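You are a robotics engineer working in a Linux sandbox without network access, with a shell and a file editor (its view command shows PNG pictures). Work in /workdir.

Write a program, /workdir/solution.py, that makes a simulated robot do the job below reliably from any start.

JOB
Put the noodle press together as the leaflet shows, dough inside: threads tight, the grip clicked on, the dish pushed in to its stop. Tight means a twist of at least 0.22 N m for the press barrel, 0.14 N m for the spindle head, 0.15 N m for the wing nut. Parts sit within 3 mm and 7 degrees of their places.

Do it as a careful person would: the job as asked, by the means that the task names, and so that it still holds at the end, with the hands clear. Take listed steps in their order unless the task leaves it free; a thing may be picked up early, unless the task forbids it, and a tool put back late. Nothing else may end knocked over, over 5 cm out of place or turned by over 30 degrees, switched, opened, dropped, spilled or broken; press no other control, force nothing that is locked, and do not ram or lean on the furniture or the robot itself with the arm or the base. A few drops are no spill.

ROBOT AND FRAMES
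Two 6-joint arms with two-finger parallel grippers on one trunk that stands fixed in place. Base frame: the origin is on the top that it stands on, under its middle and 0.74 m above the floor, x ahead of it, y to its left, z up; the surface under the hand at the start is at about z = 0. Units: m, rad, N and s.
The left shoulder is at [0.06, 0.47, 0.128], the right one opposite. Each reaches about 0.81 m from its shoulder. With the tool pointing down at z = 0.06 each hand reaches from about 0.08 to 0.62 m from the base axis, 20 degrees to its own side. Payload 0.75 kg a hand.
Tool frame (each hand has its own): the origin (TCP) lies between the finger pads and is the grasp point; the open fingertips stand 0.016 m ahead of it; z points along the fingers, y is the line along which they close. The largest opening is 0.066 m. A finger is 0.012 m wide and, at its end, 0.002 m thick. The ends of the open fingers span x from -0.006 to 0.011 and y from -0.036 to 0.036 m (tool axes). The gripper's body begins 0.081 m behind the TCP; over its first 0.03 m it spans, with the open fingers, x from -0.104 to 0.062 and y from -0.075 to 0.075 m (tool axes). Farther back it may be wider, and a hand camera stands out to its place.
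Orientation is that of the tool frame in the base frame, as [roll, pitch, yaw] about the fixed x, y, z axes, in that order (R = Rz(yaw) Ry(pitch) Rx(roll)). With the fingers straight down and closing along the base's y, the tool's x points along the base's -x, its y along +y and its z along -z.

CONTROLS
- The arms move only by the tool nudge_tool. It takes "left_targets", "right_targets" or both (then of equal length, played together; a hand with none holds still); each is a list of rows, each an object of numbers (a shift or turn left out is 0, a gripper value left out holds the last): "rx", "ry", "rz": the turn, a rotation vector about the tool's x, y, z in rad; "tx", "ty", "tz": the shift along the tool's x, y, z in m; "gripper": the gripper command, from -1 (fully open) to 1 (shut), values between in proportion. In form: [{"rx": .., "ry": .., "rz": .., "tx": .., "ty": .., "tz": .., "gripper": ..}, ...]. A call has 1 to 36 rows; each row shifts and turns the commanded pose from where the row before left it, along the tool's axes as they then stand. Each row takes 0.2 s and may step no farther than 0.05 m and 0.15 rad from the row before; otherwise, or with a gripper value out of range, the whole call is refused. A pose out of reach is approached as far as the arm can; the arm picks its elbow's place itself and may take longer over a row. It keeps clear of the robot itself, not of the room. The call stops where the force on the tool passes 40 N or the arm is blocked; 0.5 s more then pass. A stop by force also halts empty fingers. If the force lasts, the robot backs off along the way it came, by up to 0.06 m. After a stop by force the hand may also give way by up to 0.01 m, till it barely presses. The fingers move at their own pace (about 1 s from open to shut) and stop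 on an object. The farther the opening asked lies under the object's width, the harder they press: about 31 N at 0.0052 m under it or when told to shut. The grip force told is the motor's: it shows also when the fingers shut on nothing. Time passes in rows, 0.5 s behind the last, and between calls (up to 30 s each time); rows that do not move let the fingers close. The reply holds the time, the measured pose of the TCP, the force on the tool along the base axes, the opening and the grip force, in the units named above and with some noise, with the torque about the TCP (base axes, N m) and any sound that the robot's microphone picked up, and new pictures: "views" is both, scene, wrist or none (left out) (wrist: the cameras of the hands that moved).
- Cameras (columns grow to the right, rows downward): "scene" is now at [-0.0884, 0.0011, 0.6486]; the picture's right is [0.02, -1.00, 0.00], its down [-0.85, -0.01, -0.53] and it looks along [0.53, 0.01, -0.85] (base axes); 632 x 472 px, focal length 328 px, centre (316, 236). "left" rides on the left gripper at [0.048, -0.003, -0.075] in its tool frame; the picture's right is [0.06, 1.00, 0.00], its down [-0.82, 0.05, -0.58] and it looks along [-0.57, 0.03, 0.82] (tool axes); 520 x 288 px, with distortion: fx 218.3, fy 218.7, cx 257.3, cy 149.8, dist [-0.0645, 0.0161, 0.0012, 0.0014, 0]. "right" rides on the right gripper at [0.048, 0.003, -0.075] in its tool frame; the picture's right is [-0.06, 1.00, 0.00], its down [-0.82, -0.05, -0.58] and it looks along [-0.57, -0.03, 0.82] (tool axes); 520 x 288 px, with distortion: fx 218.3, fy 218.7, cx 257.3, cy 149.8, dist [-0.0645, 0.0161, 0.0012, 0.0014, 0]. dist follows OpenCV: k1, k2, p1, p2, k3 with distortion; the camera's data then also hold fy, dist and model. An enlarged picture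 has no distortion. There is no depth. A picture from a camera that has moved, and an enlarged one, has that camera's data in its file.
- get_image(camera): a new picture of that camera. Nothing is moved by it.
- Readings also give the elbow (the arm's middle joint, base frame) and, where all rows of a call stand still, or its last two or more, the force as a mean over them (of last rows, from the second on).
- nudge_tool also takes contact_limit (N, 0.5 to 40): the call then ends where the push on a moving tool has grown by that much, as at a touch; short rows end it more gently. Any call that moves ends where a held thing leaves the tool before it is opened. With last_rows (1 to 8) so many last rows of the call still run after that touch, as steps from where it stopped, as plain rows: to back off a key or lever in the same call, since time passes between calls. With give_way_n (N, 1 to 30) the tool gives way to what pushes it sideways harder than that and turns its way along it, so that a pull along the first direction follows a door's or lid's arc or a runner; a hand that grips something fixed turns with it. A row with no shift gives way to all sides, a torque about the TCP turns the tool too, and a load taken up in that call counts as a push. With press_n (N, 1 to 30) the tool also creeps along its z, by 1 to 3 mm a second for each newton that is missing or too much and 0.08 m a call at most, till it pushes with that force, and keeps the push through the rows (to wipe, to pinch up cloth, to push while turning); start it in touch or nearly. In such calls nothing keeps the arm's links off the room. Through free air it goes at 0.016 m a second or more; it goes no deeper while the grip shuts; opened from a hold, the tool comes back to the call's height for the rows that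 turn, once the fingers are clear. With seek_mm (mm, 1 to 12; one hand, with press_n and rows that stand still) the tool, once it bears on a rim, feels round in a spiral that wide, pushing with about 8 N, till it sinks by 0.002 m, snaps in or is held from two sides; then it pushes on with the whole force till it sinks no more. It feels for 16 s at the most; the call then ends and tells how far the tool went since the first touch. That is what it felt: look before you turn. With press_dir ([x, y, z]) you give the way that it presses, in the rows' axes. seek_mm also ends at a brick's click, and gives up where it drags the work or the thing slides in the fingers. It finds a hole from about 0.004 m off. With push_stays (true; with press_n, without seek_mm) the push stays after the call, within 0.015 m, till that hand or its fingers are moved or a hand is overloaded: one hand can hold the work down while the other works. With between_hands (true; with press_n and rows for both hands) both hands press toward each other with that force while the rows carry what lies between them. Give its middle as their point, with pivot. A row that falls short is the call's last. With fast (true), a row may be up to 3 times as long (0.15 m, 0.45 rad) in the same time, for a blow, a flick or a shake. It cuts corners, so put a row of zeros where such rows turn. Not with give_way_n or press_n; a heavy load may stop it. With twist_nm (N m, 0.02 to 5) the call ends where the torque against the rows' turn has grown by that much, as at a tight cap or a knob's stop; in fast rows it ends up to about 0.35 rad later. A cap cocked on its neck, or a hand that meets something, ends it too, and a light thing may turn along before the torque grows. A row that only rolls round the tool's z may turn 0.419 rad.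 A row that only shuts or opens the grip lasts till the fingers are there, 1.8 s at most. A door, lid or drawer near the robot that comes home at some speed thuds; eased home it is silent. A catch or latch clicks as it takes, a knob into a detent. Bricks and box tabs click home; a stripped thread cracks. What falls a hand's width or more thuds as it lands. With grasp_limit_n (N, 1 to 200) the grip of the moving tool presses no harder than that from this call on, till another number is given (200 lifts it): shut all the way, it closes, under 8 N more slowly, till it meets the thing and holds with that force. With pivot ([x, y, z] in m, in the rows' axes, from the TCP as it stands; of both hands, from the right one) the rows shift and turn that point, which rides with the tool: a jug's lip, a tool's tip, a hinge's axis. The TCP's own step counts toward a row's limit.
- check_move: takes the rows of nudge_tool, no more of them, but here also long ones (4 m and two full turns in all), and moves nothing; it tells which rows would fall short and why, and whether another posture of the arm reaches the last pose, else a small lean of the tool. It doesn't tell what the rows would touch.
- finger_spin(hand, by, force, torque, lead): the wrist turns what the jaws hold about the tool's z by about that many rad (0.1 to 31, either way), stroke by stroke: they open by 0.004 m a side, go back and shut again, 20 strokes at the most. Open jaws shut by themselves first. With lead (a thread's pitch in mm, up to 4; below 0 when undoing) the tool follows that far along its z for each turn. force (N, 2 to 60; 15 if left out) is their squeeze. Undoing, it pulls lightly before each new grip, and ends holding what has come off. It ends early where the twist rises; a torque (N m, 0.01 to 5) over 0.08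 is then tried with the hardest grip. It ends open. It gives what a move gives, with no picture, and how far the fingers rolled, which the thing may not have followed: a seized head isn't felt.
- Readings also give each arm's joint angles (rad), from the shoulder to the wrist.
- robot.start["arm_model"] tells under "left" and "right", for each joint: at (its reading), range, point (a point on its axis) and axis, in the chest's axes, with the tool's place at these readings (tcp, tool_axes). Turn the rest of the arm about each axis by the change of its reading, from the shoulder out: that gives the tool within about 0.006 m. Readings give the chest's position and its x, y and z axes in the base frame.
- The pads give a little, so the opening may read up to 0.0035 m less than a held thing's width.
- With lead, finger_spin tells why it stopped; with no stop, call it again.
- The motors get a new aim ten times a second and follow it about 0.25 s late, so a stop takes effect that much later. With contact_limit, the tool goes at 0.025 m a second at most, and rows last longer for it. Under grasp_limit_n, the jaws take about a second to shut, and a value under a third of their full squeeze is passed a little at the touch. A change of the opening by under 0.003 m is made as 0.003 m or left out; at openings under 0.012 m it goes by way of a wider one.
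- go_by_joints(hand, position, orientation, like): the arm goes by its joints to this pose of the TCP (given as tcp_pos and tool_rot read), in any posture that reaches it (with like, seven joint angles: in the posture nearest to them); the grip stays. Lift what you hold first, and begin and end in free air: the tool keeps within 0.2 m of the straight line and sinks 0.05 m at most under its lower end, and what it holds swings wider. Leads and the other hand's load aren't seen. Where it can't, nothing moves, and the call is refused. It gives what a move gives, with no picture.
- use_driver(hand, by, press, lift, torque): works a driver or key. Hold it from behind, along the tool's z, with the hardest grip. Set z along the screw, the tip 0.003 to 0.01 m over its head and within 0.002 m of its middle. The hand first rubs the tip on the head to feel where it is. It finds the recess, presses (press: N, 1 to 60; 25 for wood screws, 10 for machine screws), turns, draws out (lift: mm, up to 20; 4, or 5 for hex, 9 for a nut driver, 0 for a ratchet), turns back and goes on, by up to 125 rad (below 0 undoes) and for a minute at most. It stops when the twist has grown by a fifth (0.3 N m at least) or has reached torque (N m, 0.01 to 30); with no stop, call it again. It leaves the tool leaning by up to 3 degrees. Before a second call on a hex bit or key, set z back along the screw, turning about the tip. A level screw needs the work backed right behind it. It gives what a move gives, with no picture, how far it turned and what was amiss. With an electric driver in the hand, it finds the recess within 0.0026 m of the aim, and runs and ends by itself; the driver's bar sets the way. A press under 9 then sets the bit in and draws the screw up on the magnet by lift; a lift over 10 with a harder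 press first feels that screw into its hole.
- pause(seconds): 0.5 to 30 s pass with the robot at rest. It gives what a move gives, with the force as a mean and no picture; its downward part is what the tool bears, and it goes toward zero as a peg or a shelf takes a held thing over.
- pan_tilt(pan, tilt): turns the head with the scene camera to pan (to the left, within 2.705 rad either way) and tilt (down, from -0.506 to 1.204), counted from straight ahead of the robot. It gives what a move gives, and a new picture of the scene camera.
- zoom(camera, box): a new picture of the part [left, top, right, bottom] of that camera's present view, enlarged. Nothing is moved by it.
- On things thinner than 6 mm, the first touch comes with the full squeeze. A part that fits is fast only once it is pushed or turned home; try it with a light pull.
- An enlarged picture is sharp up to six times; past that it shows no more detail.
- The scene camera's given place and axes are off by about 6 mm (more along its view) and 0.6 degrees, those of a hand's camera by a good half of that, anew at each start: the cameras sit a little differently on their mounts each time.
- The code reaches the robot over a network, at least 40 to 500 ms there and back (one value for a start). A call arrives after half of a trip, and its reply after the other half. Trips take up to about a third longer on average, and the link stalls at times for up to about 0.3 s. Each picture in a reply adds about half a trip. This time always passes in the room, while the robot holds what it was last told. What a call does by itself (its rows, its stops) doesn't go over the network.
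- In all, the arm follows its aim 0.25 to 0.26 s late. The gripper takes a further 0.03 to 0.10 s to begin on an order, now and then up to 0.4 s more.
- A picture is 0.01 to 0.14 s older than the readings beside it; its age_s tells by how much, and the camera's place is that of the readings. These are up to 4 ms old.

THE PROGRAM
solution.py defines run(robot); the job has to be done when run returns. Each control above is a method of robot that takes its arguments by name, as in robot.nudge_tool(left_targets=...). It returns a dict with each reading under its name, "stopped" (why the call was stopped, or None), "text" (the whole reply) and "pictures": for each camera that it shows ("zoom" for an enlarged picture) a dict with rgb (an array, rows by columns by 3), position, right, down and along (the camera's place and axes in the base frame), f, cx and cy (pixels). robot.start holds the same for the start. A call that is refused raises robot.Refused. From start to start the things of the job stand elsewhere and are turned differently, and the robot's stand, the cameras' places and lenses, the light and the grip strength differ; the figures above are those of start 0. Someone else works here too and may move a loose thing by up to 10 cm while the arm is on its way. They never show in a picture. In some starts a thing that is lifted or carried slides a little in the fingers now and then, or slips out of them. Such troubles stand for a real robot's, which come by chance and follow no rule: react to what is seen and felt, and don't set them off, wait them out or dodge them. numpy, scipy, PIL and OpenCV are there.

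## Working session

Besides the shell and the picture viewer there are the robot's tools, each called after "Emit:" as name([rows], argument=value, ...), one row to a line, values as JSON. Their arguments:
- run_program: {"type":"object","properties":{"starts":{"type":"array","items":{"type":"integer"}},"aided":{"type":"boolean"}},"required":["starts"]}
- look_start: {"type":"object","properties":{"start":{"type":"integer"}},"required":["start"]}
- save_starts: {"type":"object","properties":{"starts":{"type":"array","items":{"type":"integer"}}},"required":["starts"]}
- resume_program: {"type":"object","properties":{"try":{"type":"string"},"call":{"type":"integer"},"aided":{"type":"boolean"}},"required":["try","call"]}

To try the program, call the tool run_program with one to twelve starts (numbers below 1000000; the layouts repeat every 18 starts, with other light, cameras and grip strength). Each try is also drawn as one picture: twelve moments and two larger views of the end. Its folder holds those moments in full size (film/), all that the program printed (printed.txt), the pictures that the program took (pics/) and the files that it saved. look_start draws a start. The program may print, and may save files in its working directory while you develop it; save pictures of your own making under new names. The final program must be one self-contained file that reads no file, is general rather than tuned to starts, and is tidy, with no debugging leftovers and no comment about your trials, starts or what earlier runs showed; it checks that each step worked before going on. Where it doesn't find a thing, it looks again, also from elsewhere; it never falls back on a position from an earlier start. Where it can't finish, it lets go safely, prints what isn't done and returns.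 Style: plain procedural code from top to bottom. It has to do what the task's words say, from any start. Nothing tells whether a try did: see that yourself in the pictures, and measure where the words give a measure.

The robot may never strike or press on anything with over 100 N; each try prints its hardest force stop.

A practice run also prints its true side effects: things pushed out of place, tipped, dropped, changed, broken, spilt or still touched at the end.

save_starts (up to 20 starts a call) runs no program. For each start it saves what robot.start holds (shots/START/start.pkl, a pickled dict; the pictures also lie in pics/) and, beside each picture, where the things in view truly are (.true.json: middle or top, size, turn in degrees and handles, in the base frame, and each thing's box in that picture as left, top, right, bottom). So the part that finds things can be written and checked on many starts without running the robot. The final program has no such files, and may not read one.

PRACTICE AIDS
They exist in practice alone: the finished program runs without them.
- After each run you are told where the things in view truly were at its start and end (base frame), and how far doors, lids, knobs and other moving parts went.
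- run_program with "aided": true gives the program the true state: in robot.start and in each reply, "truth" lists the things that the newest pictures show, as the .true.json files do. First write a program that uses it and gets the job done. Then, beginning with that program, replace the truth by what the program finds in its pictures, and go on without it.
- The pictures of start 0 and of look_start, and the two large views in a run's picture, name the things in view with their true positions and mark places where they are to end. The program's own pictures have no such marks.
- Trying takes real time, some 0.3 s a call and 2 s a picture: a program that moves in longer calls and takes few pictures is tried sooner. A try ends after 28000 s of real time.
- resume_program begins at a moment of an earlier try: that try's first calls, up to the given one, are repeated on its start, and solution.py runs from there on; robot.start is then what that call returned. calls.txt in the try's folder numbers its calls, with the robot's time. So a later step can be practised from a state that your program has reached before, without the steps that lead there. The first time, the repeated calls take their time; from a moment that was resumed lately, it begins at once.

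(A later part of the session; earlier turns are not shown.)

```bash
cd /workdir; cat src/h_hold.py
```

```text
# ---------------------------------------------------------------- choosing a grasp

PINCH = np.array([1.0, 0, 9]) * MM
# Where each thing is pinched (mm), its width there (mm) and the squeeze (N).
# The crank can be held by its pin as well, the nut by its hub, and the stand by the barrel's collar.
HOLDS = {"stand": ((0, 0, 54.8), 49, 200), "die": ((0, 0, 9.5), 48.2, 200), "barrel": ((0, 0, 48), 50.2, 200),
         "dough": ((0, 0, 32), 36.5, 2), "head": ((0, 0, 15), 57.8, 200), "crank": ((2, 0, 9.5), 22.6, 200),
         "nut": ((0, 0, 14.5), 39.8, 200), "grip": ((0, 0, 19), 21.5, 200), "dish": ((30, 34.3, 13), 2.8, 200),
         "pin": ((57.2, 0, 25), 7.6, 200), "hub": ((0, 0, 12), 16.8, 200), "collar": ((0, 0, 58), 57.8, 200)}
TILTS = np.array([0, 15, 30, 40, 45, 50, 55, 70, 90, 110, 130, 135]) * DEG
TILTS = np.r_[TILTS, -TILTS[1:]]
BODY = bulk_of(HAND_SOLIDS)


def grasp_at(point, azimuth, tilt=0.0, bank=0.0):
    """The tool's pose in a thing's frame that pinches it at the point (mm); tilt 0 is from straight above."""
    return shift(*np.array(point) * MM) @ about_z(azimuth) @ about_x(bank) @ about_y(tilt) @ DOWN @ shift(*-PINCH)


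def grasps_of(hold, frame, tilts=TILTS):
    """Ways to hold a thing that has this pose, with the fingers about side by side and pointing more or less down."""
    upright, (point, width, force) = frame[2, 2] > 0.8, HOLDS[hold]
    if hold == "dish":
        ways = [(np.multiply(point, (end, side, 1)), azimuth, -12 * DEG * side * np.cos(azimuth))
                for end in (1, -1) for side in (1, -1) for azimuth in (0, np.pi)]
    elif hold == "crank":
        ways = [(point, azimuth, 0) for azimuth in (0, np.pi) if upright]
    elif hold == "nut":
        ways = [(point, azimuth, 0) for azimuth in (np.pi / 2, -np.pi / 2)]
    else:
        across = np.arctan2(frame[2, 1], frame[2, 0])
        turns = range(0, 360, 15) if abs(frame[2, 2]) > 0.8 else (0, 180, 14, 194, -14, 166, 26, 206, -26, 154)
        ways = [(point, across + turned * DEG, 0) for turned in turns]
    low = hold == "nut" and not upright and abs(frame[2, 0]) > 0.1
    grasps = [{"pose": grasp_at(point, azimuth, tilt, bank), "hold": hold, "azimuth": azimuth, "tilt": tilt,
               "low": low, "width": width * MM, "open": min(OPEN, (width + (9 if low else 20)) * MM), "force": force}
              for point, azimuth, bank in ways for tilt in tilts if not low or 60 * DEG < abs(tilt) < 120 * DEG]
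    return [grasp for grasp in grasps if (frame @ grasp["pose"])[2, 2] < -0.6]


def finger_points(grasp):
    """Corners along the fingers' lower ends, open and shut."""
    return np.vstack([finger_section(-3 - 0.29 * up, 8 + 0.23 * up, 0, 2 + 0.42 * up, 16 - up, side) * MM
                      + [0, side * width / 2, 0] for up in (0, 6, 14) for side in (1, -1)
                      for width in (grasp["open"], grasp["width"])])


def depth_of(tool, grasp):
    """How far the fingertips would lie below the table or a board."""
    points = carry(tool, finger_points(grasp))
    return (floor_under(points) - points[:, 2]).max()


def above_floor(frame, grasp):
    """The tool's pose for the grasp, raised so that the fingertips stay clear of what the thing lies on."""
    tool = frame @ grasp["pose"]
    return shift(z=max(0, depth_of(tool, grasp) + 1.2 * MM)) @ tool


def way_to(tool):
    """The tool's poses on its approach, which is short high up, where the arms' reach is scarce."""
    return [tool @ shift(z=-back) for back in ((0.07, 0.03, 0) if tool[2, 3] < 0.12 else (0.028, 0.014, 0))]


def ease_of(hand, tools):
    """How far from its joints' limits the arm stays at the first and last of the poses."""
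    return min(slack_of(joints_for(hand, tool)) for tool in (tools[0], tools[-1]))


def room_for(hand, name, tools, opening):
    """The clearance of the fingers and of the rest of the arm at these poses."""
    parts, everything, bulk = obstacles((name, "beige", "blue")), obstacles((name,)), hand_bulk(opening)
    return (min(room(tool, bulk, parts) for tool in tools),
            min(arm_room(hand, joints_for(hand, tool), BODY, everything) for tool in tools))


def picks(name, frame, grasps, hands, count=30):
    """Those of the grasps that one of the arms can reach with room to spare, best first."""
    options = []
    for grasp in grasps:
        for hand in hands:
            if ease_of(hand, way_to(frame @ grasp["pose"])) > 0:
                tool = above_floor(frame, grasp)
                ease, lifted = ease_of(hand, way_to(tool)), gap(tool, frame @ grasp["pose"])[0] / MM
                if ease > 0 and lifted < (14 if grasp["low"] else 6):
                    cost = (3 * max(0, 0.4 - ease) + 0.15 * lifted + 1 + tool[2, 2] + 2 * abs(tool[2, 1])
                            + RANDOM.uniform(0, link["variety"]))
                    options.append({**grasp, "hand": hand, "tool": tool, "cost": cost + grasp.get("cost", 0)})
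    found = []
    for option in sorted(options, key=lambda option: option["cost"]):
        fingers, body = room_for(option["hand"], name, way_to(option["tool"]), option["open"])
        if fingers > (1.5 * MM if option["tool"][2, 3] < 0.06 else -MM) and body > 5 * MM:
            option["cost"] += max(0, 1 - fingers / (12 * MM)) + max(0, 1 - body / (20 * MM))
            found.append(option)
            if len(found) == count:
                break
    return sorted(found, key=lambda option: option["cost"])


# ---------------------------------------------------------------- taking and setting down

def reattach(name, on, shifts, turns):
    believe(name, pose_of(name), on, shifts, turns)


def spot(name, camera, shifts, turns):
    """Looks for a thing where it should be, then more widely; returns its agreement, or 0 if it is not seen."""
    for scale in (1, 3):
        doubt(name, np.multiply(shifts, scale), np.multiply(turns, scale))
        seen = look(camera, points_of(name, 0.02))
        if name in seen:
            return seen[name]
    return 0


def approach(name, grasp):
    """Brings the open hand close to a thing, looking at it twice on the way."""
    hand, least = grasp["hand"], 0.45 if name in ("stand", "barrel", "head") else 0.58
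    set_jaws(hand, grasp["open"])
    travel(hand, way_to(above_floor(pose_of(name), grasp))[0])
    for stage in (0, 1):
        settle(hand, way_to(above_floor(pose_of(name), grasp))[stage], 4 * MM, 2)
        before = pose_of(name)
        if spot(name, hand, [1.5, 1.5, 0.2], [1, 1, 2]) < least or gap(before, pose_of(name))[0] > 0.012:
            link["missed"] = name
            raise Setback(f"the {name} is not where it was")


def pinch(name, grasp, width, force):
    """Shuts the fingers on the thing, which they move to their middle."""
    hand = grasp["hand"]
    for _ in range(3):
        set_jaws(hand, width, force)
        if arms[hand]["width"] < grasp["width"] + 1.5 * MM:
            break
    if not -4.5 * MM < arms[hand]["width"] - grasp["width"] < 3 * MM:
        withdraw(hand, 4 * MM * UP)
        raise Setback(f"the {name} is not between the fingers")
    arms[hand].update(held=min(arms[hand]["width"], grasp["width"]), picked=pose_of(hand))
    offset = (inverse(pose_of(hand)) @ pose_of(name) @ grasp["pose"])[1, 3]
    believe(name, shift(*-offset * pose_of(hand)[:3, 1]) @ pose_of(name), hand, 1.0, 2.0)


def scoop(name, grasp):
    """Catches a nut that lies on a wing tip lightly by its tips, rolls it level and slides the fingers deeper."""
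    hand = grasp["hand"]
    glide(hand, shift(z=-4 * MM) @ above_floor(pose_of(name), grasp), touching=True)
    pinch(name, grasp, grasp["width"] - 8 * MM, 4)
    frame = pose_of(name)
    level = frame @ about_z(wrap(np.arctan2(frame[2, 1], frame[2, 0]) - np.pi / 2, np.pi))
    glide(hand, tool_for(name, shift(z=MM) @ level), 0.5, touching=True)
    if holds(hand):
        deeper = shift(*-14 * MM * UP - 6 * MM * frame[:3, 2]) @ pose_of(hand)
        glide(hand, shift(z=max(0, depth_of(deeper, grasp) - 5 * MM)) @ deeper, 0.5, touching=True)
    pinch(name, grasp, grasp["width"] - 8 * MM, grasp["force"])
    doubt(name, [3, 0.3, 3], [3, 15, 3])


def take(name, grasp):
    approach(name, grasp)
    settle(grasp["hand"], shift(z=3 * MM * grasp["low"]) @ above_floor(pose_of(name), grasp), 1.2 * MM, 5)
    if grasp["low"]:
        scoop(name, grasp)
    else:
        pinch(name, grasp, 0, grasp["force"])


def tool_for(name, frame):
    """The pose of the carrying tool that puts the thing at this pose."""
    return frame @ inverse(things[name]["local"])


def holds(hand):
    return arms[hand]["width"] > arms[hand]["held"] - 5 * MM


def check_hold(name):
    """Makes sure that the thing is still held, and looks where it sits in the fingers."""
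    hand = carrier_of(name)
    if not holds(hand):
        raise Setback(f"the {name} has left the fingers")
    if not spot(name, hand, [1.5, 0.3, 1.5], [1, 3, 1]):
        raise Setback(f"the {name} has slid in the fingers")


def withdraw(hand, way, pace=1.0):
    """Shifts the tool by as much of this way as is free and within the arm's reach."""
    start, cloud, goal = pose_of(hand), obstacles(), None
    least = min(room(start, BODY, cloud) - MM, 6 * MM)
    for step in [shift(*way * share) @ start for share in np.linspace(0.1, 1, 10)]:
        if slack_of(joints_for(hand, step)) < -0.1 or room(step, BODY, cloud) < least:
            break
        goal = step
    if goal is not None:
        glide(hand, goal, pace)


def lift(name):
    withdraw(carrier_of(name), 0.035 * UP, 0.6)
    check_hold(name)


def let_go(name, on, shifts, turns, back=0.06):
    """Eases the push, opens the fingers and draws the hand back."""
    hand = carrier_of(name)
    drive(hand, [arms[hand]["joints"]], touching=True)
    reattach(name, on, shifts, turns)
    set_jaws(hand, min(OPEN, arms[hand]["width"] + 18 * MM))
    withdraw(hand, -back * pose_of(hand)[:3, 2])


def set_down(name, frame):
    """Sets the held part down at this pose and looks whether it stays."""
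    hand = carrier_of(name)
    travel(hand, tool_for(name, shift(z=0.03) @ frame))
    check_hold(name)
    settle(hand, tool_for(name, shift(z=6 * MM) @ frame), 2 * MM, 3)
    for depth in (1, 3):
        glide(hand, tool_for(name, shift(z=-depth * MM) @ frame), touching=True)
    let_go(name, None, [2, 2, 0], [1, 1, 4])
    upright = frame[2, 2] > 0.9
    frame = aligning(frame[:3, 2], UP) @ frame if upright else frame
    believe(name, resting(name, pose(frame, pose_of(name)[:3, 3])), None, 0.7, 1)
    if not spot(name, hand, [2, 2, 0.2], [1, 1, 4] if upright else [7, 7, 4]):
        link["missed"] = name
        raise Setback(f"the {name} did not stay where it was set down")


# ---------------------------------------------------------------- fetching a part

# The tilt in degrees at which a part lies on its side.
SIDEWAYS = {"barrel": 94, "dough": 90, "head": 90, "pin": 90, "nut": 90, "grip": 87}
LEAN = (-56 * DEG, 46 * DEG)


def free_spots(name):
    """Level places on the table or a board with free room round them, as (x, y, z, room)."""
    spots = GRID[::10, ::10][cv2.erode(link["table"], np.ones((41, 41)))[::10, ::10] > 0]
    cloud = np.vstack([obstacles((name, "beige", "blue"))[::5, :2], link["reserved"]])
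    rim = circle(1, 0)[::2] * (np.linalg.norm((SHAPES[name]["points"] - SHAPES[name]["middle"])[:, :2], axis=1).max()
                               + 10 * MM)
    found = []
    for x, y in spots[(spots[:, 0] > 0.1) & (np.abs(spots[:, 1]) < 0.5)]:
        heights = floor_under(np.vstack([rim, 0.5 * rim]) + [x, y, 0])
        free = np.linalg.norm(cloud - [x, y], axis=1).min() - np.linalg.norm(rim[0])
        if np.ptp(heights) < MM and free > 0.012:
            found.append((x, y, heights[0], free))
    return np.array(found).reshape(-1, 4)


def place_for(name, grasp, pitch, spots, good):
    """A pose at one of the spots, for which good holds, where the hand can set the thing down; or None."""
    hand, rest = grasp["hand"], about_y(pitch) @ about_z(-grasp["azimuth"])
    rest = shift(*-carry(rest, SHAPES[name]["middle"]) * [1, 1, 0]) @ rest
    rest = shift(z=-carry(rest, SHAPES[name]["points"])[:, 2].min()) @ rest
    rests, tries = [about_z(heading) @ rest for heading in np.arange(12) * 30 * DEG], 0
    for x, y, z, _ in spots[np.linalg.norm(spots[:, :2] - shoulder(hand)[:2], axis=1) < 0.7]:
        frames = [shift(x, y, z) @ rest for rest in rests]
        ways = [way_to(frame @ grasp["pose"]) for frame in frames]
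        eases = np.array([min(ease_of(hand, way), 0.5) + RANDOM.uniform(0, 0.02) for way in ways])
        for index in np.argsort(-eases)[:(eases > 0.12).sum()][:4]:
            fingers, body = room_for(hand, name, ways[index], grasp["open"])
            if fingers > 12 * MM and body > 7 * MM and good(frames[index]):
                return frames[index]
            tries += 1
        if tries > 60:
            break
    return None


def next_move(name, options, hands, ready):
    """One of the grasps, and a place that brings the part nearer to being ready for these hands."""
    frame, spots = pose_of(name), free_spots(name)
    far = np.min([np.linalg.norm(spots[:, :2] - shoulder(hand)[:2], axis=1) for hand in hands], 0)
    costs = (0.5 * np.linalg.norm(spots[:, :2] - frame[:2, 3], axis=1) - 5 * np.minimum(spots[:, 3], 0.07)
             + 2 * np.maximum(np.abs(far - 0.39) - 0.07, 0) + RANDOM.uniform(0, 0.03, len(spots)))
    spots, far = spots[np.argsort(costs)], far[np.argsort(costs)]
    lying = SIDEWAYS.get(options[0]["hold"], 0) * DEG if options else 0

    def can_stand(place):
        tilts = TILTS[(TILTS > LEAN[0]) & (TILTS < LEAN[1])]
        return picks(name, place, grasps_of(options[0]["hold"], place, tilts), SIDE, 1)

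    def anywhere(place):
        return True

    def cost_of(move):
        grasp, pitch = move
        return grasp["cost"] + abs(grasp["tilt"] + pitch) / 2 + abs(pitch) / 4 + 0.5 * (grasp["hand"] not in hands)

    aims = ({0, lying, -lying}, 0.57, ready), ({0}, 1, anywhere), ({lying, -lying}, 1, can_stand)
    for pitches, within, good in aims:
        moves = [(grasp, pitch) for grasp in options for pitch in pitches if LEAN[0] < grasp["tilt"] + pitch < LEAN[1]
                 and (name != "crank" or pitch == 0 or good is can_stand)]
        kinds = {(grasp["hand"], grasp["tilt"], pitch): (grasp, pitch) for grasp, pitch in moves[::-1]}
        for grasp, pitch in sorted(kinds.values(), key=cost_of):
            place = place_for(name, grasp, pitch, spots[far < within], good)
            if place is not None:
                return grasp, place
    raise Setback(f"no arm can move the {name} on")


def shove(name):
    """Pushes a part that cannot be taken where it lies toward open ground, with the shut fingertips."""
    points, spots, options = points_of(name), free_spots(name), []
    middle = (points.min(0) + points.max(0)) / 2 * [1, 1, 0]
    spots = spots[np.min([np.linalg.norm(spots[:, :2] - shoulder(hand)[:2], axis=1) for hand in SIDE], 0) > 0.25]
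    for heading in np.arange(0, 360, 15) * DEG:
        way = about_z(heading)[:3, 0]
        start, end = middle - (((middle - points) @ way).max() + 0.014) * way, middle + 0.03 * way
        track = np.linspace(start, end + 0.025 * way, 9)
        heights = floor_under(np.vstack([track + offset for offset in circle(8 * MM, 0)]))
        cost = np.linalg.norm(spots[:, :2] - end[:2], axis=1).min() + 5 * (heights.max() - points[:, 2].min())
        for hand in SIDE:
            for spin in np.arange(4) * np.pi / 2:
                tools = [shift(*place[:2], heights.max() + up) @ about_z(heading + spin) @ DOWN
                         for place, up in ((start, 0.08), (start, 0.02), (middle, 0.02), (end, 0.02))]
                if ease_of(hand, tools) > 0.05 and min(room_for(hand, name, tools, 0)) > 5 * MM:
                    options.append((cost + RANDOM.uniform(0, link["variety"] / 30), hand, tools))
    if options and pose_of(name)[2, 3] < 0.045:
        _, hand, tools = min(options, key=lambda option: option[0])
        set_jaws(hand, 0)
        travel(hand, tools[0])
        look(hand)
        settle(hand, tools[1], 2 * MM, 3)
        glide(hand, tools[-1], 0.3, touching=True)
        withdraw(hand, 0.06 * UP)
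        link["missed"] = name


def move_on(name, hands, ready):
    """Moves a part to a better place, and plans that anew if the part turns in the fingers."""
    frame = pose_of(name)
    options = picks(name, frame, grasps_of(name, frame), SIDE, 200)
    if name == "crank" and not options:
        options = picks(name, frame, grasps_of("pin", frame), SIDE, 200)
    try:
        grasp, place = next_move(name, options, hands, ready)
    except Setback:
        shove(name)
        raise
    take(name, grasp)
    lift(name)
    held = inverse(things[name]["local"])
    if gap(held, grasp["pose"])[1] > 6 * DEG:
        x, _, z = (about_z(-grasp["azimuth"]) @ held)[:3, 2]
        _, place = next_move(name, [{**grasp, "pose": held, "tilt": np.arctan2(-x, -z)}], hands, ready)
    set_down(name, place)


def fetch(name, hands, ready):
    """Takes a part with a grasp that ready offers, first turning it over or passing it on if there is none."""
    for _ in range(5):
        options = ready(pose_of(name))
        if options:
            take(name, options[0])
            lift(name)
            return
        move_on(name, hands, ready)
    raise Setback(f"the {name} does not get within reach")
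```

```bash
cd /workdir; sed -n 1,330p src/i_steps.py
```

```text
# ---------------------------------------------------------------- planning the way onto the press

# What each part goes on; then, in mm in that thing's frame, the x of its axis
# and the heights at which it enters, is let go, and sits in the end.
SEATS = {"die": ("stand", 0, 57, 55, 52.2), "barrel": ("stand", 0, 63, 52, 45), "dough": ("barrel", 0, 76, 53, 17),
         "head": ("barrel", 0, 76, 64.6, 58), "crank": ("head", 0, 83, 54.4, 54.4), "nut": ("head", 0, 83, 76.2, 69),
         "grip": ("crank", 57.2, 35, 17.5, 15), "dish": ("stand", 24.2, 8.5, 8.5, 8.5)}
# The threads' pitch (mm), their length in turns and the twist that makes them tight (N m).
THREADS = {"barrel": (4, 2, 0.22), "head": (3, 2, 0.14), "nut": (1.25, 6, 0.15)}
WRIST_FRICTION = 0.15
# How far the fingers may lean from a part's axis as they put it on, in degrees.
SLANTS = {"die": 45, "barrel": 110, "dough": 45, "head": 110, "crank": 30, "nut": 110, "grip": 110, "dish": 30}
DISH_ENTRY = 106
DISH_BULK = bulk_of([SHAPES["dish"]["points"] / MM])
ALL_ROUND = np.arange(0, 360, 20) * DEG


def seat_of(name, height, yaw=0.0):
    """The part's pose upright on its axis at this height (mm), turned against what it goes on."""
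    base, x, entry = SEATS[name][:3]
    place = carry(pose_of(base), [x * MM, 0, entry * MM]) + (height - entry) * MM * UP
    return shift(*place) @ about_z(yaw_of(pose_of(base)) + yaw)


def lane_at(x, height, yaw, dip=0.0):
    """The dish's pose on its way under the bridge, in mm along the stand and over its plate, nose down by dip."""
    return pose_of("stand") @ shift(x * MM, 0, (SEATS["dish"][2] + height) * MM) @ about_y(-dip * DEG) @ about_z(yaw)


def way_in(name, yaw):
    """The part's poses over its entry, at its entry and where it is let go."""
    _, x, entry, release, _ = SEATS[name]
    if name == "dish":
        return [lane_at(DISH_ENTRY, 25, yaw), lane_at(DISH_ENTRY, 0, yaw), lane_at(x, 0, yaw)]
    return [seat_of(name, height, yaw) for height in (entry + 15, entry, release)]


def misfit_of(name):
    """How far a part is from its place: in mm to the side and upward, and in degrees of tilt."""
    base, x, _, _, height = SEATS[name]
    local = inverse(pose_of(base)) @ pose_of(name)
    side = np.hypot(local[0, 3] / MM - x, local[1, 3] / MM)
    return side, local[2, 3] / MM - height, angle_between(local[:3, 2], UP) / DEG


def best_yaw(name, hand, hold, yaws, leeway=0.0):
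    """The cheapest of these turns of a part, held with the tool at this pose in its frame: (cost, yaw).

    Leeway is the share of the safety margins that may be used up.
    """
    ways = [(yaw, [frame @ hold for frame in way_in(name, yaw)]) for yaw in yaws]
    eases = [min(slack_of(joints_for(hand, tool)) for tool in tools) for _, tools in ways]
    best = (np.inf, None)
    for index in np.argsort(eases)[::-1]:
        yaw, tools = ways[index]
        cost = 3 * max(0, 0.4 - eases[index])
        if eases[index] < 0.02 - 0.07 * leeway or cost >= best[0] - 0.05:
            break
        retreat = [tool for tool in way_to(tools[-1])[:2] if name == "dish" and joints_for(hand, tool) is not None]
        fingers, body = room_for(hand, name, tools + retreat, min(OPEN, (HOLDS[name][1] + 18) * MM))
        if name == "dish":
            around = obstacles(("stand", "beige", "blue", *SEATS))
            body = min(body, room(way_in(name, yaw)[1], DISH_BULK, around) - 6 * MM)
        cost += max(0, 1 - fingers / (6 * MM)) + np.interp(body / MM, [0, 12, 25], [3, 0.5, 0])
        cost += RANDOM.uniform(0, link["variety"] / 2)
        if fingers > -3 * MM * leeway and body > 6 * MM * (1 - leeway) and cost < best[0]:
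            best = (cost, yaw)
    return best


def readiness(name, yaws):
    """The hands that can put the part on, and a function that lists their grasps for it at a given pose."""
    costs, tilts = {}, TILTS[np.abs(TILTS) < (SLANTS[name] + 1) * DEG]
    leeway = min(link["variety"] / 3, 0.7)

    def grasps_for(hand, frame):
        grasps = []
        for grasp in grasps_of(name, frame, tilts):
            key = (hand, grasp["tilt"] if name in ROUND else grasp["pose"].tobytes())
            if key not in costs:
                costs[key] = best_yaw(name, hand, grasp["pose"], yaws, leeway)[0] + 0.7 * abs(grasp["tilt"])
            grasps.append({**grasp, "cost": costs[key]})
        return [grasp for grasp in grasps if np.isfinite(grasp["cost"])]

    def ready(frame):
        options = [option for hand in hands for option in picks(name, frame, grasps_for(hand, frame), [hand], 8)]
        return sorted(options, key=lambda option: option["cost"])

    hands = [hand for hand in SIDE if grasps_for(hand, np.eye(4))]
    if not hands:
        raise Setback(f"no arm can put the {name} on")
    return hands, ready


def dish_cost(hand):
    """How hard it is for this hand to slide the dish in."""
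    grasps = grasps_of("dish", np.eye(4), np.array([0, 15, -15, 30, -30]) * DEG)
    return min(best_yaw("dish", hand, grasp["pose"], [0])[0] + abs(grasp["tilt"])
               for grasp in grasps if grasp["pose"][0, 3] > 0)


def thumb_pose():
    """The hand that presses the grip home, the pose with its shut fingertips over the grip, and its ease."""
    top, tips = seat_of("grip", SEATS["grip"][3] + 44), DOWN @ shift(x=-2.6 * MM, z=-16 * MM)
    options = [(hand, top @ about_z(yaw) @ about_y(lean) @ tips, lean)
               for hand in SIDE for yaw in ALL_ROUND for lean in (0, 10 * DEG)]
    options = [(hand, tool, min(slack_of(joints_for(hand, tool)), 0.35) - lean) for hand, tool, lean in options]
    options.sort(key=lambda option: RANDOM.uniform(0, link["variety"] / 10) - option[2])
    for hand, tool, ease in options:
        if ease > -0.25 and room_for(hand, "grip", [tool], 0)[1] > 8 * MM:
            return hand, tool, ease
    return *options[0][:2], -1.0


def crank_yaws():
    """The crank's ways onto its square that leave the most room for the grip and the dish."""
    def later_cost():
        grasps = [grasp_at(HOLDS["grip"][0], 0, tilt * DEG) for tilt in (0, 55, -55)]
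        grip = min(best_yaw("grip", hand, grasp, ALL_ROUND)[0] + (hand != nearest_hand("grip"))
                   for hand in SIDE for grasp in grasps)
        dish = supposing({"grip": seat_of("grip", SEATS["grip"][4])},
                         lambda: min(dish_cost(hand) + (hand != nearest_hand("dish")) for hand in SIDE))
        return min(grip, 9) + min(dish, 9) - 5 * thumb_pose()[2]

    yaws = np.arange(4) * np.pi / 2
    costs = np.array([supposing({"crank": seat_of("crank", SEATS["crank"][4], yaw)}, later_cost) for yaw in yaws])
    return yaws[costs <= costs.min() + 0.4]


def nearest_hand(name):
    return "left" if pose_of(name)[1, 3] > 0 else "right"


# ---------------------------------------------------------------- bringing the stand within reach

PLATE = np.array([(x, y, 0) for x in np.linspace(-55.8, 100.4, 9) for y in np.linspace(-65.6, 65.6, 7)]) * MM
# The highest that the tool comes over the ring with each part (m).
TOOL_HEIGHTS = {"die": 0.09, "barrel": 0.135, "dough": 0.177, "head": 0.16, "crank": 0.205, "nut": 0.225, "grip": 0.21}


def swept(goal):
    """Points on the table that the stand passes over on its way to the goal."""
    frames = [pose_of("stand"), *line_between(pose_of("stand"), goal)[::-3]]
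    return np.vstack([carry(frame, PLATE) for frame in frames])


def board_gap(points):
    """The distance from the points to the nearest board; below zero where they overlap."""
    return min([(np.abs(carry(inverse(pose_of(name)), points)[:, :2]) - SHAPES[name]["points"][:, :2].max(0))
                .max(1).min() for name in ("beige", "blue") if name in things], default=1.0)


def loose_parts():
    return [name for name in SEATS if things[name]["on"] is None]


def in_the_way(goal):
    """The parts on the stand's way, or too near the goal to be taken once the press stands there."""
    lane, names = swept(goal)[:, None, :2], []
    for name in loose_parts():
        points = points_of(name)[::7, :2]
        distances = np.linalg.norm(lane - points, axis=2).min(1)
        if (np.linalg.norm(points - goal[:2, 3], axis=1).min() < (0.115 if name in ("crank", "dish", "nut") else 0.08)
                or distances.min() < min(0.025, distances[:len(PLATE)].min() - 2 * MM)):
            names.append(name)
    return names


def reach_costs(name, goal):
    """For each hand, how hard the part is to put on with the stand at the goal, passing it over included."""
    costs, upright_reach = {}, np.sqrt(0.57 ** 2 - (TOOL_HEIGHTS[name] + HAND - shoulder("left")[2]) ** 2)
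    for hand in SIDE:
        beyond = max(0, np.linalg.norm((goal[:3, 3] - shoulder(hand))[:2]) - upright_reach)
        passing = np.linalg.norm((pose_of(name)[:3, 3] - shoulder(hand))[:2]) > 0.55 and hand != nearest_hand(name)
        costs[hand] = 3 * beyond + passing if beyond < HAND * np.sin(min(SLANTS[name], 50) * DEG) else np.inf
    return costs


def pull_for(goal):
    """A grasp on the stand that reaches to the goal, with the fingers closing along the way; or None."""
    frame, riders = pose_of("stand"), dict.fromkeys(set(SEATS) - set(loose_parts()))
    hold, tilts = ("collar", [45, 50, -45, -50]) if "barrel" in riders else ("stand", [0, 15, -15, 22, -22])
    way, grasps = unit((goal - frame)[:3, 3]), grasps_of(hold, frame, np.array(tilts) * DEG)
    grasps = [{**grasp, "cost": 1 - abs((frame @ grasp["pose"])[:3, 1] @ way) + abs(grasp["tilt"])} for grasp in grasps
              if abs((frame @ grasp["pose"])[:3, 1] @ way) > 0.6]
    for grasp in picks("stand", frame, grasps, SIDE):
        hand, tools = grasp["hand"], [step @ grasp["pose"] for step in line_between(frame, goal)[::-4]]
        if (min(ease_of(hand, way_to(tool)) for tool in tools) > 0
                and supposing(riders, room_for, hand, "stand", tools, OPEN)[1] > 0.01):
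            return grasp
    return None


def best_stand_pose():
    """Where the stand serves best, counting the arms' reach and the parts that have to be moved or passed over."""
    frame, options = pose_of("stand"), []
    least_gap = min(board_gap(carry(frame, PLATE)), 15 * MM)
    places = [(x, y) for x in np.arange(0.2, 0.43, 0.015) for y in np.arange(-0.2, 0.2, 0.0125)]
    for x, y in [frame[:2, 3]] + [place for place in places if np.linalg.norm(place - frame[:2, 3]) > 0.02]:
        ease = max(slack_of(joints_for(hand, pose(DOWN, [x, y, TOOL_HEIGHTS["nut"]]))) for hand in SIDE)
        if ease < 0.08:
            continue
        cost = 6 * max(0, 0.3 - ease) + sum(min(reach_costs(name, shift(x, y)).values())
                                            for name in loose_parts() if name in TOOL_HEIGHTS)
        for turned in (0, 20 * DEG, -20 * DEG):
            goal = shift(x, y, frame[2, 3]) @ about_z(yaw_of(frame) + turned)
            far, squeeze = gap(frame, goal)[0], least_gap - board_gap(swept(goal))
            if squeeze < 25 * MM and (not turned or far > 0.08):
                options.append((cost + 70 * max(0, squeeze) + 0.7 * (far > MM) + 2 * far + abs(turned), goal))
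    best = (np.inf, None)
    for cost, goal in sorted(options, key=lambda option: option[0]):
        if cost >= best[0] - 0.6:
            break
        cost += 0.7 * len(in_the_way(goal))
        if cost < best[0] - 0.6:
            built = {**dict.fromkeys(SEATS), "stand": goal,
                     "barrel": goal @ shift(z=0.045), "head": goal @ shift(z=0.103)}
            cost += min(supposing(built, dish_cost, hand) + 1.5 * (hand != nearest_hand("dish")) for hand in SIDE)
            if cost < best[0] and (gap(frame, goal)[0] < MM or pull_for(goal)):
                best = (cost, goal)
    if best[1] is None:
        raise Setback("there is no good place for the stand")
    return best[1]


def clear_away(name, goal):
    """Moves a part out of the stand's way, to where the hand that will put it on can take it."""
    costs = reach_costs(name, goal) if name in TOOL_HEIGHTS else {nearest_hand(name): 0}
    hands, tilts = [min(costs, key=costs.get)], TILTS[np.abs(TILTS) < (SLANTS[name] + 1) * DEG]
    move_on(name, hands, lambda frame: picks(name, frame, grasps_of(name, frame, tilts), hands, 1))


def drag_stand(goal):
    """Slides the stand over the table, aiming beyond the goal by as much as the arm gives."""
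    grasp = pull_for(goal)
    if grasp is None:
        raise Setback("no arm can pull the stand")
    take("stand", grasp)
    aim = tool_for("stand", shift(z=3 * MM) @ goal)
    for _ in range(4):
        glide(grasp["hand"], aim, touching=True)
        left = (goal - pose_of("stand"))[:2, 3]
        if np.linalg.norm(left) < 4 * MM:
            break
        aim = shift(*0.75 * left.clip(-0.04, 0.04)) @ aim
    let_go("stand", None, 1, 1)
    believe("stand", resting("stand", pose_of("stand")), None, [3, 3, 0.3], [0.1, 0.1, 3])
    if not spot("stand", grasp["hand"], [3, 3, 0], [0, 0, 2]):
        link["missed"] = "stand"
        raise Setback("the stand did not follow the hand")


def place_stand():
    """Brings the stand to where the arms can work on it, unless it still stands where it was brought."""
    for _ in range(4):
        if "placed" in link and gap(link["placed"], pose_of("stand"))[0] < 0.012:
            return
        goal = best_stand_pose()
        zone = np.vstack([circle(radius, 0) for radius in (50, 90)]) * MM + goal[:3, 3]
        link["reserved"] = np.vstack([zone, swept(goal)])[:, :2]
        for _ in range(10):
            for name in in_the_way(goal)[:1]:
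                clear_away(name, goal)
        if gap(goal, pose_of("stand"))[0] > 2 * MM:
            drag_stand(goal)
            review()
        link["placed"] = goal
    raise Setback("the stand does not get to its place")


# ---------------------------------------------------------------- putting parts on

def bring(name, yaws):
    """Fetches the part and holds it over its entry; returns its turn."""
    fetch(name, *readiness(name, yaws))
    hand = carrier_of(name)
    yaw = best_yaw(name, hand, inverse(things[name]["local"]), yaws, 1.0)[1]
    if yaw is None:
        raise Setback(f"the {name} cannot be put on as it is held")
    travel(hand, tool_for(name, way_in(name, yaw)[0]))
    check_hold(name)
    return yaw


def line_up(name, place):
    """Holds the part at the pose that the function gives, and looks at it and the press."""
    hand, base = carrier_of(name), SEATS[name][0]
    press = {"stand"} | {other for other in things if things[other]["on"] in things}
    settle(hand, tool_for(name, place()), MM, 3)
    seen = look(hand, np.vstack([points_of(name, 0.015), place()[:3, 3] - 0.025 * UP]))
    if name not in seen:
        check_hold(name)
    if base == "crank" and base not in seen:
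        spot(base, hand, 0.5, 2)
    if not press & seen.keys() and not press & look("scene", points_of("stand", 0.05)).keys() and name != "dish":
        link["missed"] = "stand"
        raise Setback("the stand is not where it was")


def lower(name, yaws):
    """Brings the part and lowers it along its axis till it bears on the press.

    Where it catches, the next tries are turned a little and lie nearer or farther along the camera's line of sight.
    """
    yaw, (_, _, entry, release, seat) = bring(name, yaws), SEATS[name]
    hand, lowest = carrier_of(name), release - (0 if name in ("die", "dough") else 4)
    sight = unit((pose_of(name) - camera_of(hand)[0])[:3, 3] * [1, 1, 0])

    def place(height):
        return shift(*1.7 * MM * offset * sight) @ seat_of(name, height, yaw + 3 * DEG * offset)

    for attempt, offset in enumerate((0, 0, 1, -1, 2, -2)):
        line_up(name, lambda: place(entry + 8))
        if attempt:
            doubt(name, 0.7, 0.5)
            look("scene", points_of(name, 0.04))
        line_up(name, lambda: place(entry + 4))
        settle(hand, tool_for(name, place(entry + 3)))
        for height in np.linspace(entry + 3, lowest, int((entry + 3 - lowest) / 6) + 2)[1:]:
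            glide(hand, tool_for(name, place(height)), touching=True)
        check_hold(name)
        if seat + misfit_of(name)[1] < release + 4:
            return
    raise Setback(f"the {name} does not go in")


def release_on(name):
    """Lets the part go on the press and looks how it sits."""
```

```bash
cd /workdir; sed -n 330,640p src/i_steps.py; cat src/j_run.py
```

```text
    """Lets the part go on the press and looks how it sits."""
    hand, (base, _, _, release, seat) = carrier_of(name), SEATS[name]
    let_go(name, base, 1, 1, 0.035)
    yaw = yaw_of(pose_of(name)) - yaw_of(pose_of(base))
    believe(name, seat_of(name, seat if name == "die" else release, yaw), base, [0.7, 0.7, 1], 1.5)
    return spot(name, hand, [0.7, 0.7, 1], 1)


def require(name, good):
    """Has the part looked at again unless it sits well."""
    if not good:
        link["missed"] = name
        raise Setback(f"the {name} does not seem to sit in its place")


def seated(name, highest=3.0, steepest=6.5):
    """Whether the part sits in its place, at most so many mm high and so many degrees askew."""
    side, up, tilt = misfit_of(name)
    return side < 2.8 and -3.5 < up < highest and tilt < steepest


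def mounted(name):
    """Whether the part sits as it should before it is fastened; the crank droops till then."""
    return seated(name, 6, 9) if name == "crank" else seated(name, 3 if name in ("die", "dish") else 11)


def put_on(name, yaws=ALL_ROUND):
    """Sets a part on the press, unless it is there already."""
    if things[name]["on"] is None and not mounted(name):
        lower(name, yaws)
        require(name, release_on(name) and mounted(name))
    reattach(name, SEATS[name][0], 0.7, 1)


def dough_is_inside():
    """Whether the far edge of the dough's top shows through the barrel's mouth, at its proper depth."""
    before = pose_of("dough")
    believe("dough", seat_of("dough", SEATS["dough"][4]), "barrel", 0.5, 0.5)
    look("scene", points_of("barrel", 0.02))
    view, frame = snapshot("scene", points_of("barrel")), pose_of("barrel")
    pixels = project(view, carry(frame, circle(19.5, 54) * MM))
    mouth = carry(frame, [0, 0, 75 * MM])
    shown = np.linalg.norm(on_plane(view, pixels, mouth[2]) - mouth, axis=1) < 20 * MM
    normals = unit(np.roll(pixels, 1, 0) - np.roll(pixels, -1, 0))[:, ::-1] * [1, -1]
    offsets, strengths = edges_across(view, pixels[shown], normals[shown], 6)
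    if (strengths * np.exp(-0.5 * (offsets / 3) ** 2)).max(1).mean() > 0.2:
        return True
    believe("dough", before, None, [1, 1, 5], 4)
    return False


def put_dough():
    """Lowers the dough into the barrel with a light grip, and lets it slide down."""
    if pose_of("dough")[2, 3] > 0.045 and dough_is_inside():
        return
    lower("dough", ALL_ROUND)
    hand = carrier_of("dough")
    let_go("dough", None, [1, 1, 5], 4, 0.035)
    park(hand)
    if not dough_is_inside() and (spot("dough", "scene", [0.5, 0.5, 3], 2) or locate(survey(), "dough")):
        raise Setback("the dough is not down in the barrel")
    believe("dough", seat_of("dough", SEATS["dough"][4]), "barrel", 0.5, 0.5)


def find_square(hand):
    """Turns the head's frame to the square on its spindle, as the hand's camera shows it from two sides."""
    scores, angles = 0, np.arange(90) * DEG
    for side in (0, -0.4 * np.sign(roll_of(hand))):
        glide(hand, pose_of(hand) @ about_z(side))
        if not spot("head", hand, 0.2, 0.2):
            raise Setback("the head is not where it was")
        view = snapshot(hand, carry(pose_of("head"), [[0, 0, 0.045], [0, 0, 0.08]]))
        stud = {"model": {**SHAPES["head"], "hulls": SHAPES["head"]["hulls"][-1:]}, "pose": pose_of("head")}
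        outlines = [outline(view, {"model": SQUARE, "pose": stud["pose"] @ about_z(angle)}, [stud], 3.0)[1:]
                    for angle in angles]
        edges = [edges_across(view, pixels, normals, 4) for pixels, normals in outlines]
        scores += np.array([(np.sqrt(strengths) * np.exp(-0.5 * (offsets / 1.8) ** 2)).max(1).mean()
                            for offsets, strengths in edges])
    believe("head", pose_of("head") @ about_z(angles[np.argmax(scores)]), "barrel", 0.3, 0.3)


def put_crank():
    """Looks how the spindle's square is turned, and sets the crank on it."""
    if pose_of("crank")[2, 3] < 0.1:
        grasp = turning_grasp("head", SIDE, 0.0)
        set_jaws(grasp["hand"], OPEN)
        travel(grasp["hand"], way_to(grasp["tool"])[0])
        find_square(grasp["hand"])
    put_on("crank", crank_yaws())


def press_grip():
    """Presses on the grip's top with the shut fingertips, harder and harder till it snaps home."""
    hand, tool, _ = thumb_pose()
    set_jaws(hand, 0)
    travel(hand, tool)
    if not spot("grip", hand, 0.3, 0.3):
        link["missed"] = "grip"
        raise Setback("the grip is not where it was")
    over = carry(pose_of("grip"), [0, 0, 38 * MM]) - carry(tool, [2.6 * MM, 0, 16 * MM])
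    settle(hand, shift(*over) @ tool, MM)
    replies = (press_down(hand, force, 2) for force in (4, 12, 16, 20, 24, 27, 30))
    link["clicked"] = any(sound in reply["text"] for reply in replies for sound in ("snap", "click"))
    press_down(hand, 1, 4)
    withdraw(hand, 0.03 * UP)
    park(hand)


def put_grip():
    """Sets the grip on the crank's pin and clicks it home."""
    put_on("grip")
    if not link["clicked"]:
        press_grip()
    require("grip", spot("grip", "scene", [0.5, 0.5, 2], 1) and seated("grip"))
    if not link["clicked"]:
        raise Setback("the grip did not click")


def dish_way_left():
    """How far the dish is from its stop, in mm."""
    return (inverse(pose_of("stand")) @ pose_of("dish"))[0, 3] / MM - SEATS["dish"][1]


def dish_is_home():
    return seated("dish") and misfit_of("dish")[0] < 2.3 and dish_way_left() < 1.5


def dish_in_lane():
    side, up, _ = misfit_of("dish")
    lengthwise = abs(pose_of("dish")[:3, 0] @ pose_of("stand")[:3, 0]) > 0.9
    return side < DISH_ENTRY - SEATS["dish"][1] and abs(up) < 4 and lengthwise


def slide_dish(yaw):
    """Slides the held dish to just before the stop; where it catches, it is drawn back and held more nose down."""
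    hand = carrier_of("dish")
    for dip in (0, 3, 6):
        for left in np.arange(7, dish_way_left() - 4, 12)[::-1]:
            glide(hand, tool_for("dish", lane_at(SEATS["dish"][1] + left, 1.5 + dip / 2, yaw, dip)), touching=True)
            if dish_way_left() > left + 6:
                break
        else:
            return
        glide(hand, tool_for("dish", lane_at(DISH_ENTRY + 4, 4, yaw)))
        check_hold("dish")
        look("scene", points_of("stand", 0.05))
    raise Setback("the dish catches on the bridge")


def put_dish():
    """Holds the dish by its rim and slides it under the bridge, aiming a little beyond the stop."""
    if dish_is_home():
        return
    if dish_in_lane():
        options = picks("dish", pose_of("dish"), grasps_of("dish", pose_of("dish"), TILTS[np.abs(TILTS) < 0.6]), SIDE)
        if not options:
            raise Setback("no arm can get at the dish")
        take("dish", options[0])
        yaw = np.pi * (pose_of("dish")[:3, 0] @ pose_of("stand")[:3, 0] < 0)
    else:
        yaw = bring("dish", [0, np.pi])
        for height in (10, 3):
            line_up("dish", lambda: lane_at(DISH_ENTRY, height, yaw))
    hand, stop = carrier_of("dish"), SEATS["dish"][1]
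    slide_dish(yaw)
    line_up("dish", lambda: lane_at(stop + 7, 1.5, yaw))
    height = np.clip(misfit_of("dish")[1], 1, 4.5) - 0.5
    settle(hand, tool_for("dish", lane_at(stop + 3, height + 0.5, yaw)), MM, 5)
    glide(hand, tool_for("dish", lane_at(stop - 3, height, yaw)), touching=True)
    settle(hand, tool_for("dish", lane_at(stop + np.clip(dish_way_left(), -1.5, 0) - 0.3, height, yaw)), MM, 6)
    let_go("dish", "stand", 1, 1, 0.035)
    local = things["dish"]["local"]
    believe("dish", lane_at(local[0, 3] / MM, 0, 0) @ shift(y=local[1, 3]) @ about_z(yaw_of(local)), "stand", 0.2, 0.2)
    seen = spot("dish", hand, [1.5, 1.5, 0], [0, 0, 2])
    park(hand)
    require("dish", max(seen, spot("dish", "scene", [0.7, 0.7, 0], [0, 0, 1])) and dish_is_home())


# ---------------------------------------------------------------- screwing

def roll_of(hand, joints=None):
    """The wrist's roll; it grows as the tool turns a thread tight."""
    return -SIDE[hand] * (arms[hand]["joints"] if joints is None else joints)[5]


def roll(hand, angle, step, sink=0.0, **options):
    """Turns the tool about its axis while it sinks along it; returns the reply and the angle that it turned."""
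    arm, count, before = arms[hand], int(abs(angle) / step - 0.01) + 1, roll_of(hand)
    reply = call("nudge_tool", **{hand + "_targets": [{"rz": angle / count, "tz": sink / count}] * count}, **options)
    aim = backward(hand, forward(hand, arm["aim"]) @ about_z(angle) @ shift(z=sink))
    arm["aim"] = arm["joints"] if reply["stopped"] or aim is None else aim
    return reply, roll_of(hand) - before


def twist_in(reply, hand):
    """The twist with which the wrist turns a thread, less its own friction."""
    return reply[hand + "_wrist_torque"][2] - WRIST_FRICTION


def on_axis(name):
    """The part's pose at its present height and turn, but upright on its axis."""
    base, _, _, release, seat = SEATS[name]
    height = np.clip(seat + misfit_of(name)[1], seat, release + 1.5 * (name in THREADS))
    return seat_of(name, height, yaw_of(pose_of(name)) - yaw_of(pose_of(base)))


def turning_grasp(name, hands, wanted=-2.7):
    """A grasp along the part's axis, with the wrist's roll near the wanted one; on the nut just behind its wings."""
    point, width, force = HOLDS["hub" if name == "nut" else name]
    azimuths = np.array([-18, -9, 0, 162, 171, 180]) * DEG if name == "nut" else np.arange(0, 6.28, 0.1)
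    options = []
    for hand in hands:
        for azimuth in azimuths:
            tool = on_axis(name) @ grasp_at(point, azimuth) @ shift(x=PINCH[0])
            ease = ease_of(hand, way_to(tool))
            if ease > -0.05:
                options.append({"hand": hand, "tool": tool, "pose": inverse(pose_of(name)) @ tool, "force": force,
                                "cost": abs(roll_of(hand, joints_for(hand, tool)) - wanted) - 3 * min(ease, 0.25),
                                "width": width * MM, "open": min(OPEN, (HOLDS[name][1] + 16) * MM)})
    if not options:
        raise Setback(f"no arm can turn the {name}")
    return min(options, key=lambda option: option["cost"])


def find_wings(camera):
    """Turns the nut's frame to its wings as the camera shows them."""
    view = snapshot(camera, points_of("nut", 0.02))
    wander, fingers = np.diag(spread(1.5, [0.5, 0.5, 4]) ** 2), fingers_of(camera) if camera in SIDE else []
    bodies = [{**body_of("nut"), "pose": on_axis("nut") @ about_z(yaw)} for yaw in np.arange(-90, 90, 10) * DEG]
    best = max(bodies, key=lambda body: guesses(view, [body], wander, fingers, 560)[0][0])
    believe("nut", best["pose"], "head", [0.7, 0.7, 1.5], [1, 1, 5])


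def tighten(hand, twist):
    """Turns on in small steps till the wrist bears this twist or turns freely; tells whether it came to the twist."""
    felt = []
    while len(felt) < 110 and roll_of(hand) < 2.95 and (len(felt) < 12 or max(felt[-8:]) > 0.05):
        felt.append(twist_in(roll(hand, 0.008, 1)[0], hand))
        if felt[-1] > twist:
            return True
    return False


def stroke(name, hand):
    """Turns the held part on as far as the wrist goes, slowly near the thread's end; tells whether it met a stop."""
    pitch, turns, _ = THREADS[name]
    while roll_of(hand) < 2.6:
        free = 2 * np.pi * turns - 0.9 - link["turned"]
        angle = min(2.75 - roll_of(hand), free if free > 0.2 else 1, 5)
        reply, done = roll(hand, angle, 0.15 if free > 0.2 else 0.03, angle * pitch * MM / (2 * np.pi), twist_nm=0.15)
        link["turned"] += done
        if reply["stopped"] or twist_in(reply, hand) > 0.12:
            return True
        if done < angle / 2:
            raise Setback(f"the {hand} wrist does not turn")
    return False


def screw(name):
    """Turns the part down its thread stroke by stroke, and tightens it."""
    _, turns, tight = THREADS[name]
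    grasp, margin = turning_grasp(name, SIDE), 2.0
    hand, base = grasp["hand"], SEATS[name][0]
    approach(name, grasp)
    for _ in range(2 * turns + 8):
        grasp = turning_grasp(name, [hand])
        back = roll_of(hand, joints_for(hand, grasp["tool"])) - roll_of(hand)
        if abs(back) > 0.3:
            roll(hand, back, 0.35)
        settle(hand, grasp["tool"], MM, 3)
        pinch(name, grasp, 0, grasp["force"])
        if link["turned"] < 3:
            glide(hand, shift(z=-3 * MM) @ pose_of(hand), touching=True)
        stopped = stroke(name, hand)
        cocked = stopped and link["turned"] < np.pi * turns and misfit_of(name)[1] > 3
        if cocked:
            link["turned"] = max(0, link["turned"] + roll(hand, max(-2.0, -2.8 - roll_of(hand)), 0.1)[1])
        firm = stopped and not cocked and tighten(hand, margin * tight)
        believe(name, on_axis(name), base, [0.5, 0.5, 1.5], [1, 1, 3])
        set_jaws(hand, grasp["open"])
        if name == "nut" and (stopped or link["turned"] > 2 * np.pi * (turns - 0.5)):
            find_wings(hand)
        if not spot(name, hand, [0.3, 0.3, 1], [0.5, 0.5, 2]):
            link["missed"] = name
            raise Setback(f"the {name} is not to be seen on its thread")
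        if firm and seated(name):
            withdraw(hand, 0.03 * UP)
            return
        if stopped:
            margin = max(margin - 0.2, 1.5)
    raise Setback(f"the {name} does not get tight")


def screw_on(name):
    """Puts a part on its thread and screws it tight; the nut then draws the drooping crank level."""
    put_on(name)
    screw(name)
    link["turned"] = 0.0
    if name == "nut":
        believe("crank", on_axis("crank"), "head", 0.5, [1, 1, 4])


# ---------------------------------------------------------------- looking round and recovering

def locate(views, name):
    """Searches the views for a thing; if it is not found, what was believed of it stands."""
    riders = {other: things.pop(other) for other in SEATS if name == "stand" and things.get(other, {}).get("on")}
    before = pose_of(name) if name in things else None
    found = find(views, name)
    if not found and before is not None:
        believe(name, before, None, [2, 2, 0.5], 2)
    things.update(riders)
    return found


def search(name):
    """Looks for a thing with the hands' cameras, from several places."""
    for x, y, heading in ((0.2, 0.12, -10), (0.3, 0.3, -60), (0.3, 0.3, 40), (0.28, 0.2, -140), (0.3, 0.4, 150)):
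        for hand, side in SIDE.items():
            travel(hand, shift(x, side * y, 0.23) @ about_z(side * heading * DEG) @ DOWN)
            look(hand)
            views = [snapshot(hand)]
            if "palette" not in lenses[hand]:
                lenses[hand]["palette"] = palette_of(views)
            if locate(views, name):
                withdraw(hand, 0.06 * unit((pose_of(name) - pose_of(hand))[:3, 3]) + 0.03 * pose_of(hand)[:3, 1])
                if spot(name, hand, 2, 3) > 0.6:
                    return True
                del things[name]
    return False


def review_mounted(views, name):
    """Decides whether a doubtful part sits on its seat, sits askew where it was last seen, or is gone from there."""
    base, options = SEATS[name][0], []
    for frame, odds in ((pose_of(name), 0), (on_axis(name), 0.04)):
        believe(name, frame, base, 0.5, 1)
        if name == "nut" and odds:
            find_wings("scene")
        options.append((spot(name, "scene", [0.7, 0.7, 1.5], 2) + odds, pose_of(name)))
    score, frame = max(options, key=lambda option: option[0])
    believe(name, frame, base, 0.7, 1.5)
    if score < 0.55 and (locate(views, name) or score < 0.45 and search(name)):
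        return
    believe(name, frame, base, 0.7, 1.5)
    if not mounted(name) and link["turned"] < np.pi:
        reattach(name, None, 1, 1)


def review():
    """Takes the arms out of the way and makes sure where all loose things are."""
    for hand in SIDE:
        park(hand)
    views, seen, missed = survey(), {}, link.pop("missed", None)
    for view in views:
        seen |= observe(view, [body_of(name) for name in things if name != "leaflet"])
    on_press = missed in SEATS and missed in things and (things[missed]["on"] or pose_of(missed)[2, 3] > 0.045)
    for name in SHAPES:
        loose = name in things and name != "leaflet" and things[name]["on"] is None
        if name == missed and on_press:
            review_mounted(views, name)
        elif name not in things or loose and (name == missed or not (name in seen or spot(name, "scene", 1.5, 2))):
            if not locate(views, name) and name == missed and name != "stand":
                del things[name]
    for name in ("stand", *SEATS):
        if name not in things and not locate(views, name) and not search(name):
            raise Setback(f"the {name} is not to be seen")


def calibrate():
    """Looks at the table from several postures, which tells the filter each arm's errors."""
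    for hand, side in SIDE.items():
        for x, y, z, heading, tilt in ((0.22, 0.2, 0.2, -20, 0), (0.25, 0.3, 0.2, -70, 15), (0.3, 0.15, 0.18, 30, -15),
                                       (0.22, 0.1, 0.16, 0, 0)):
            travel(hand, shift(x, side * y, z) @ about_z(side * heading * DEG) @ about_y(tilt * DEG) @ DOWN)
            look(hand)


def put_away(name):
    """Lowers a held part near where it was taken till it touches, however it now sits in the fingers."""
    hand = carrier_of(name)
    picked, spots = arms[hand]["picked"], free_spots(name)
    height = -carry(pose(picked) @ things[name]["local"], SHAPES[name]["points"])[:, 2].min()
    costs = np.linalg.norm(spots[:, :2] - picked[:2, 3], axis=1) - 3 * np.minimum(spots[:, 3], 0.05)
    withdraw(hand, 0.04 * UP, 0.6)
    for x, y, z, _ in spots[np.argsort(costs)][:60]:
        for heading in np.array([0, 60, -60, 120, -120, 180]) * DEG:
            tool = shift(x, y, z + max(height, 0.017)) @ about_z(heading) @ pose(picked)
            tools = [shift(z=0.055) @ tool, tool]
            if ease_of(hand, tools) > 0.1 and min(room_for(hand, name, tools, OPEN)) > 7 * MM:
                travel(hand, tools[0])
                glide(hand, shift(z=5 * MM) @ tool, 0.5, touching=True)
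                press_down(hand, 3, 2)
                return
    raise Setback(f"there is no free place for the {name}")


def free_hands():
    """Lets go of whatever is held, and draws the open hands back."""
    for hand in SIDE:
        for name in [name for name in things if things[name]["on"] == hand]:
            if name == "stand" or name == "dish" and dish_in_lane():
                let_go(name, None, 3, 3)
                believe(name, resting(name, pose_of(name)), None, [3, 3, 0.3], [0.1, 0.1, 3])
            elif name in THREADS and seated(name, 9):
                let_go(name, SEATS[name][0], 1, 2, 0.02)
            else:
                if holds(hand) or arms[hand]["width"] > 3 * MM:
                    put_away(name)
                    set_jaws(hand, OPEN)
                del things[name]
        if pose_of(hand)[2, 3] < 0.24:
            set_jaws(hand, min(OPEN, arms[hand]["width"] + 18 * MM))
            withdraw(hand, -0.05 * pose_of(hand)[:3, 2])


# ---------------------------------------------------------------- the job

def check_press():
    """A last look at the parts that show; a dish that has been shifted is pushed home again."""
    put_dish()
    for name in ("barrel", "head", "crank", "nut", "grip"):
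        if not seated(name):
            raise Setback(f"the {name} does not sit in its place")


STEPS = {"looking round": calibrate, "the die": lambda: put_on("die"), "the barrel": lambda: screw_on("barrel"),
         "the dough": put_dough, "the head": lambda: screw_on("head"), "the crank": put_crank,
         "the wing nut": lambda: screw_on("nut"), "the grip": put_grip, "the dish": put_dish,
         "the last look": check_press}


def carry_out(title, step):
    """Does a step, starting it anew after a setback and varying it if that recurs; tells whether it got done."""
    reasons = []
    while len(reasons) < 10:
        try:
            link["variety"] = 0.05 + 0.8 * (len(reasons) - len(set(reasons)))
            if reasons:
                free_hands()
            review()
            if step is not calibrate:
                place_stand()
            step()
            return True
        except (Setback, ValueError) as reason:
            print(f"{title}: {reason}")
            reasons.append(str(reason))
    return False


def run(robot):
    begin(robot)
    lenses["scene"]["pose"] = make_view(call("pan_tilt", pan=0.0, tilt=1.05)["pictures"]["scene"])["pose"]
    left = list(STEPS)
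    while left and carry_out(left[0], STEPS[left[0]]):
        left.pop(0)
    try:
        free_hands()
        for hand in SIDE:
            park(hand)
    except Setback as reason:
        print(f"clearing the hands: {reason}")
    print("Not done: " + ", ".join(left) if left else "The noodle press is put together.")
```

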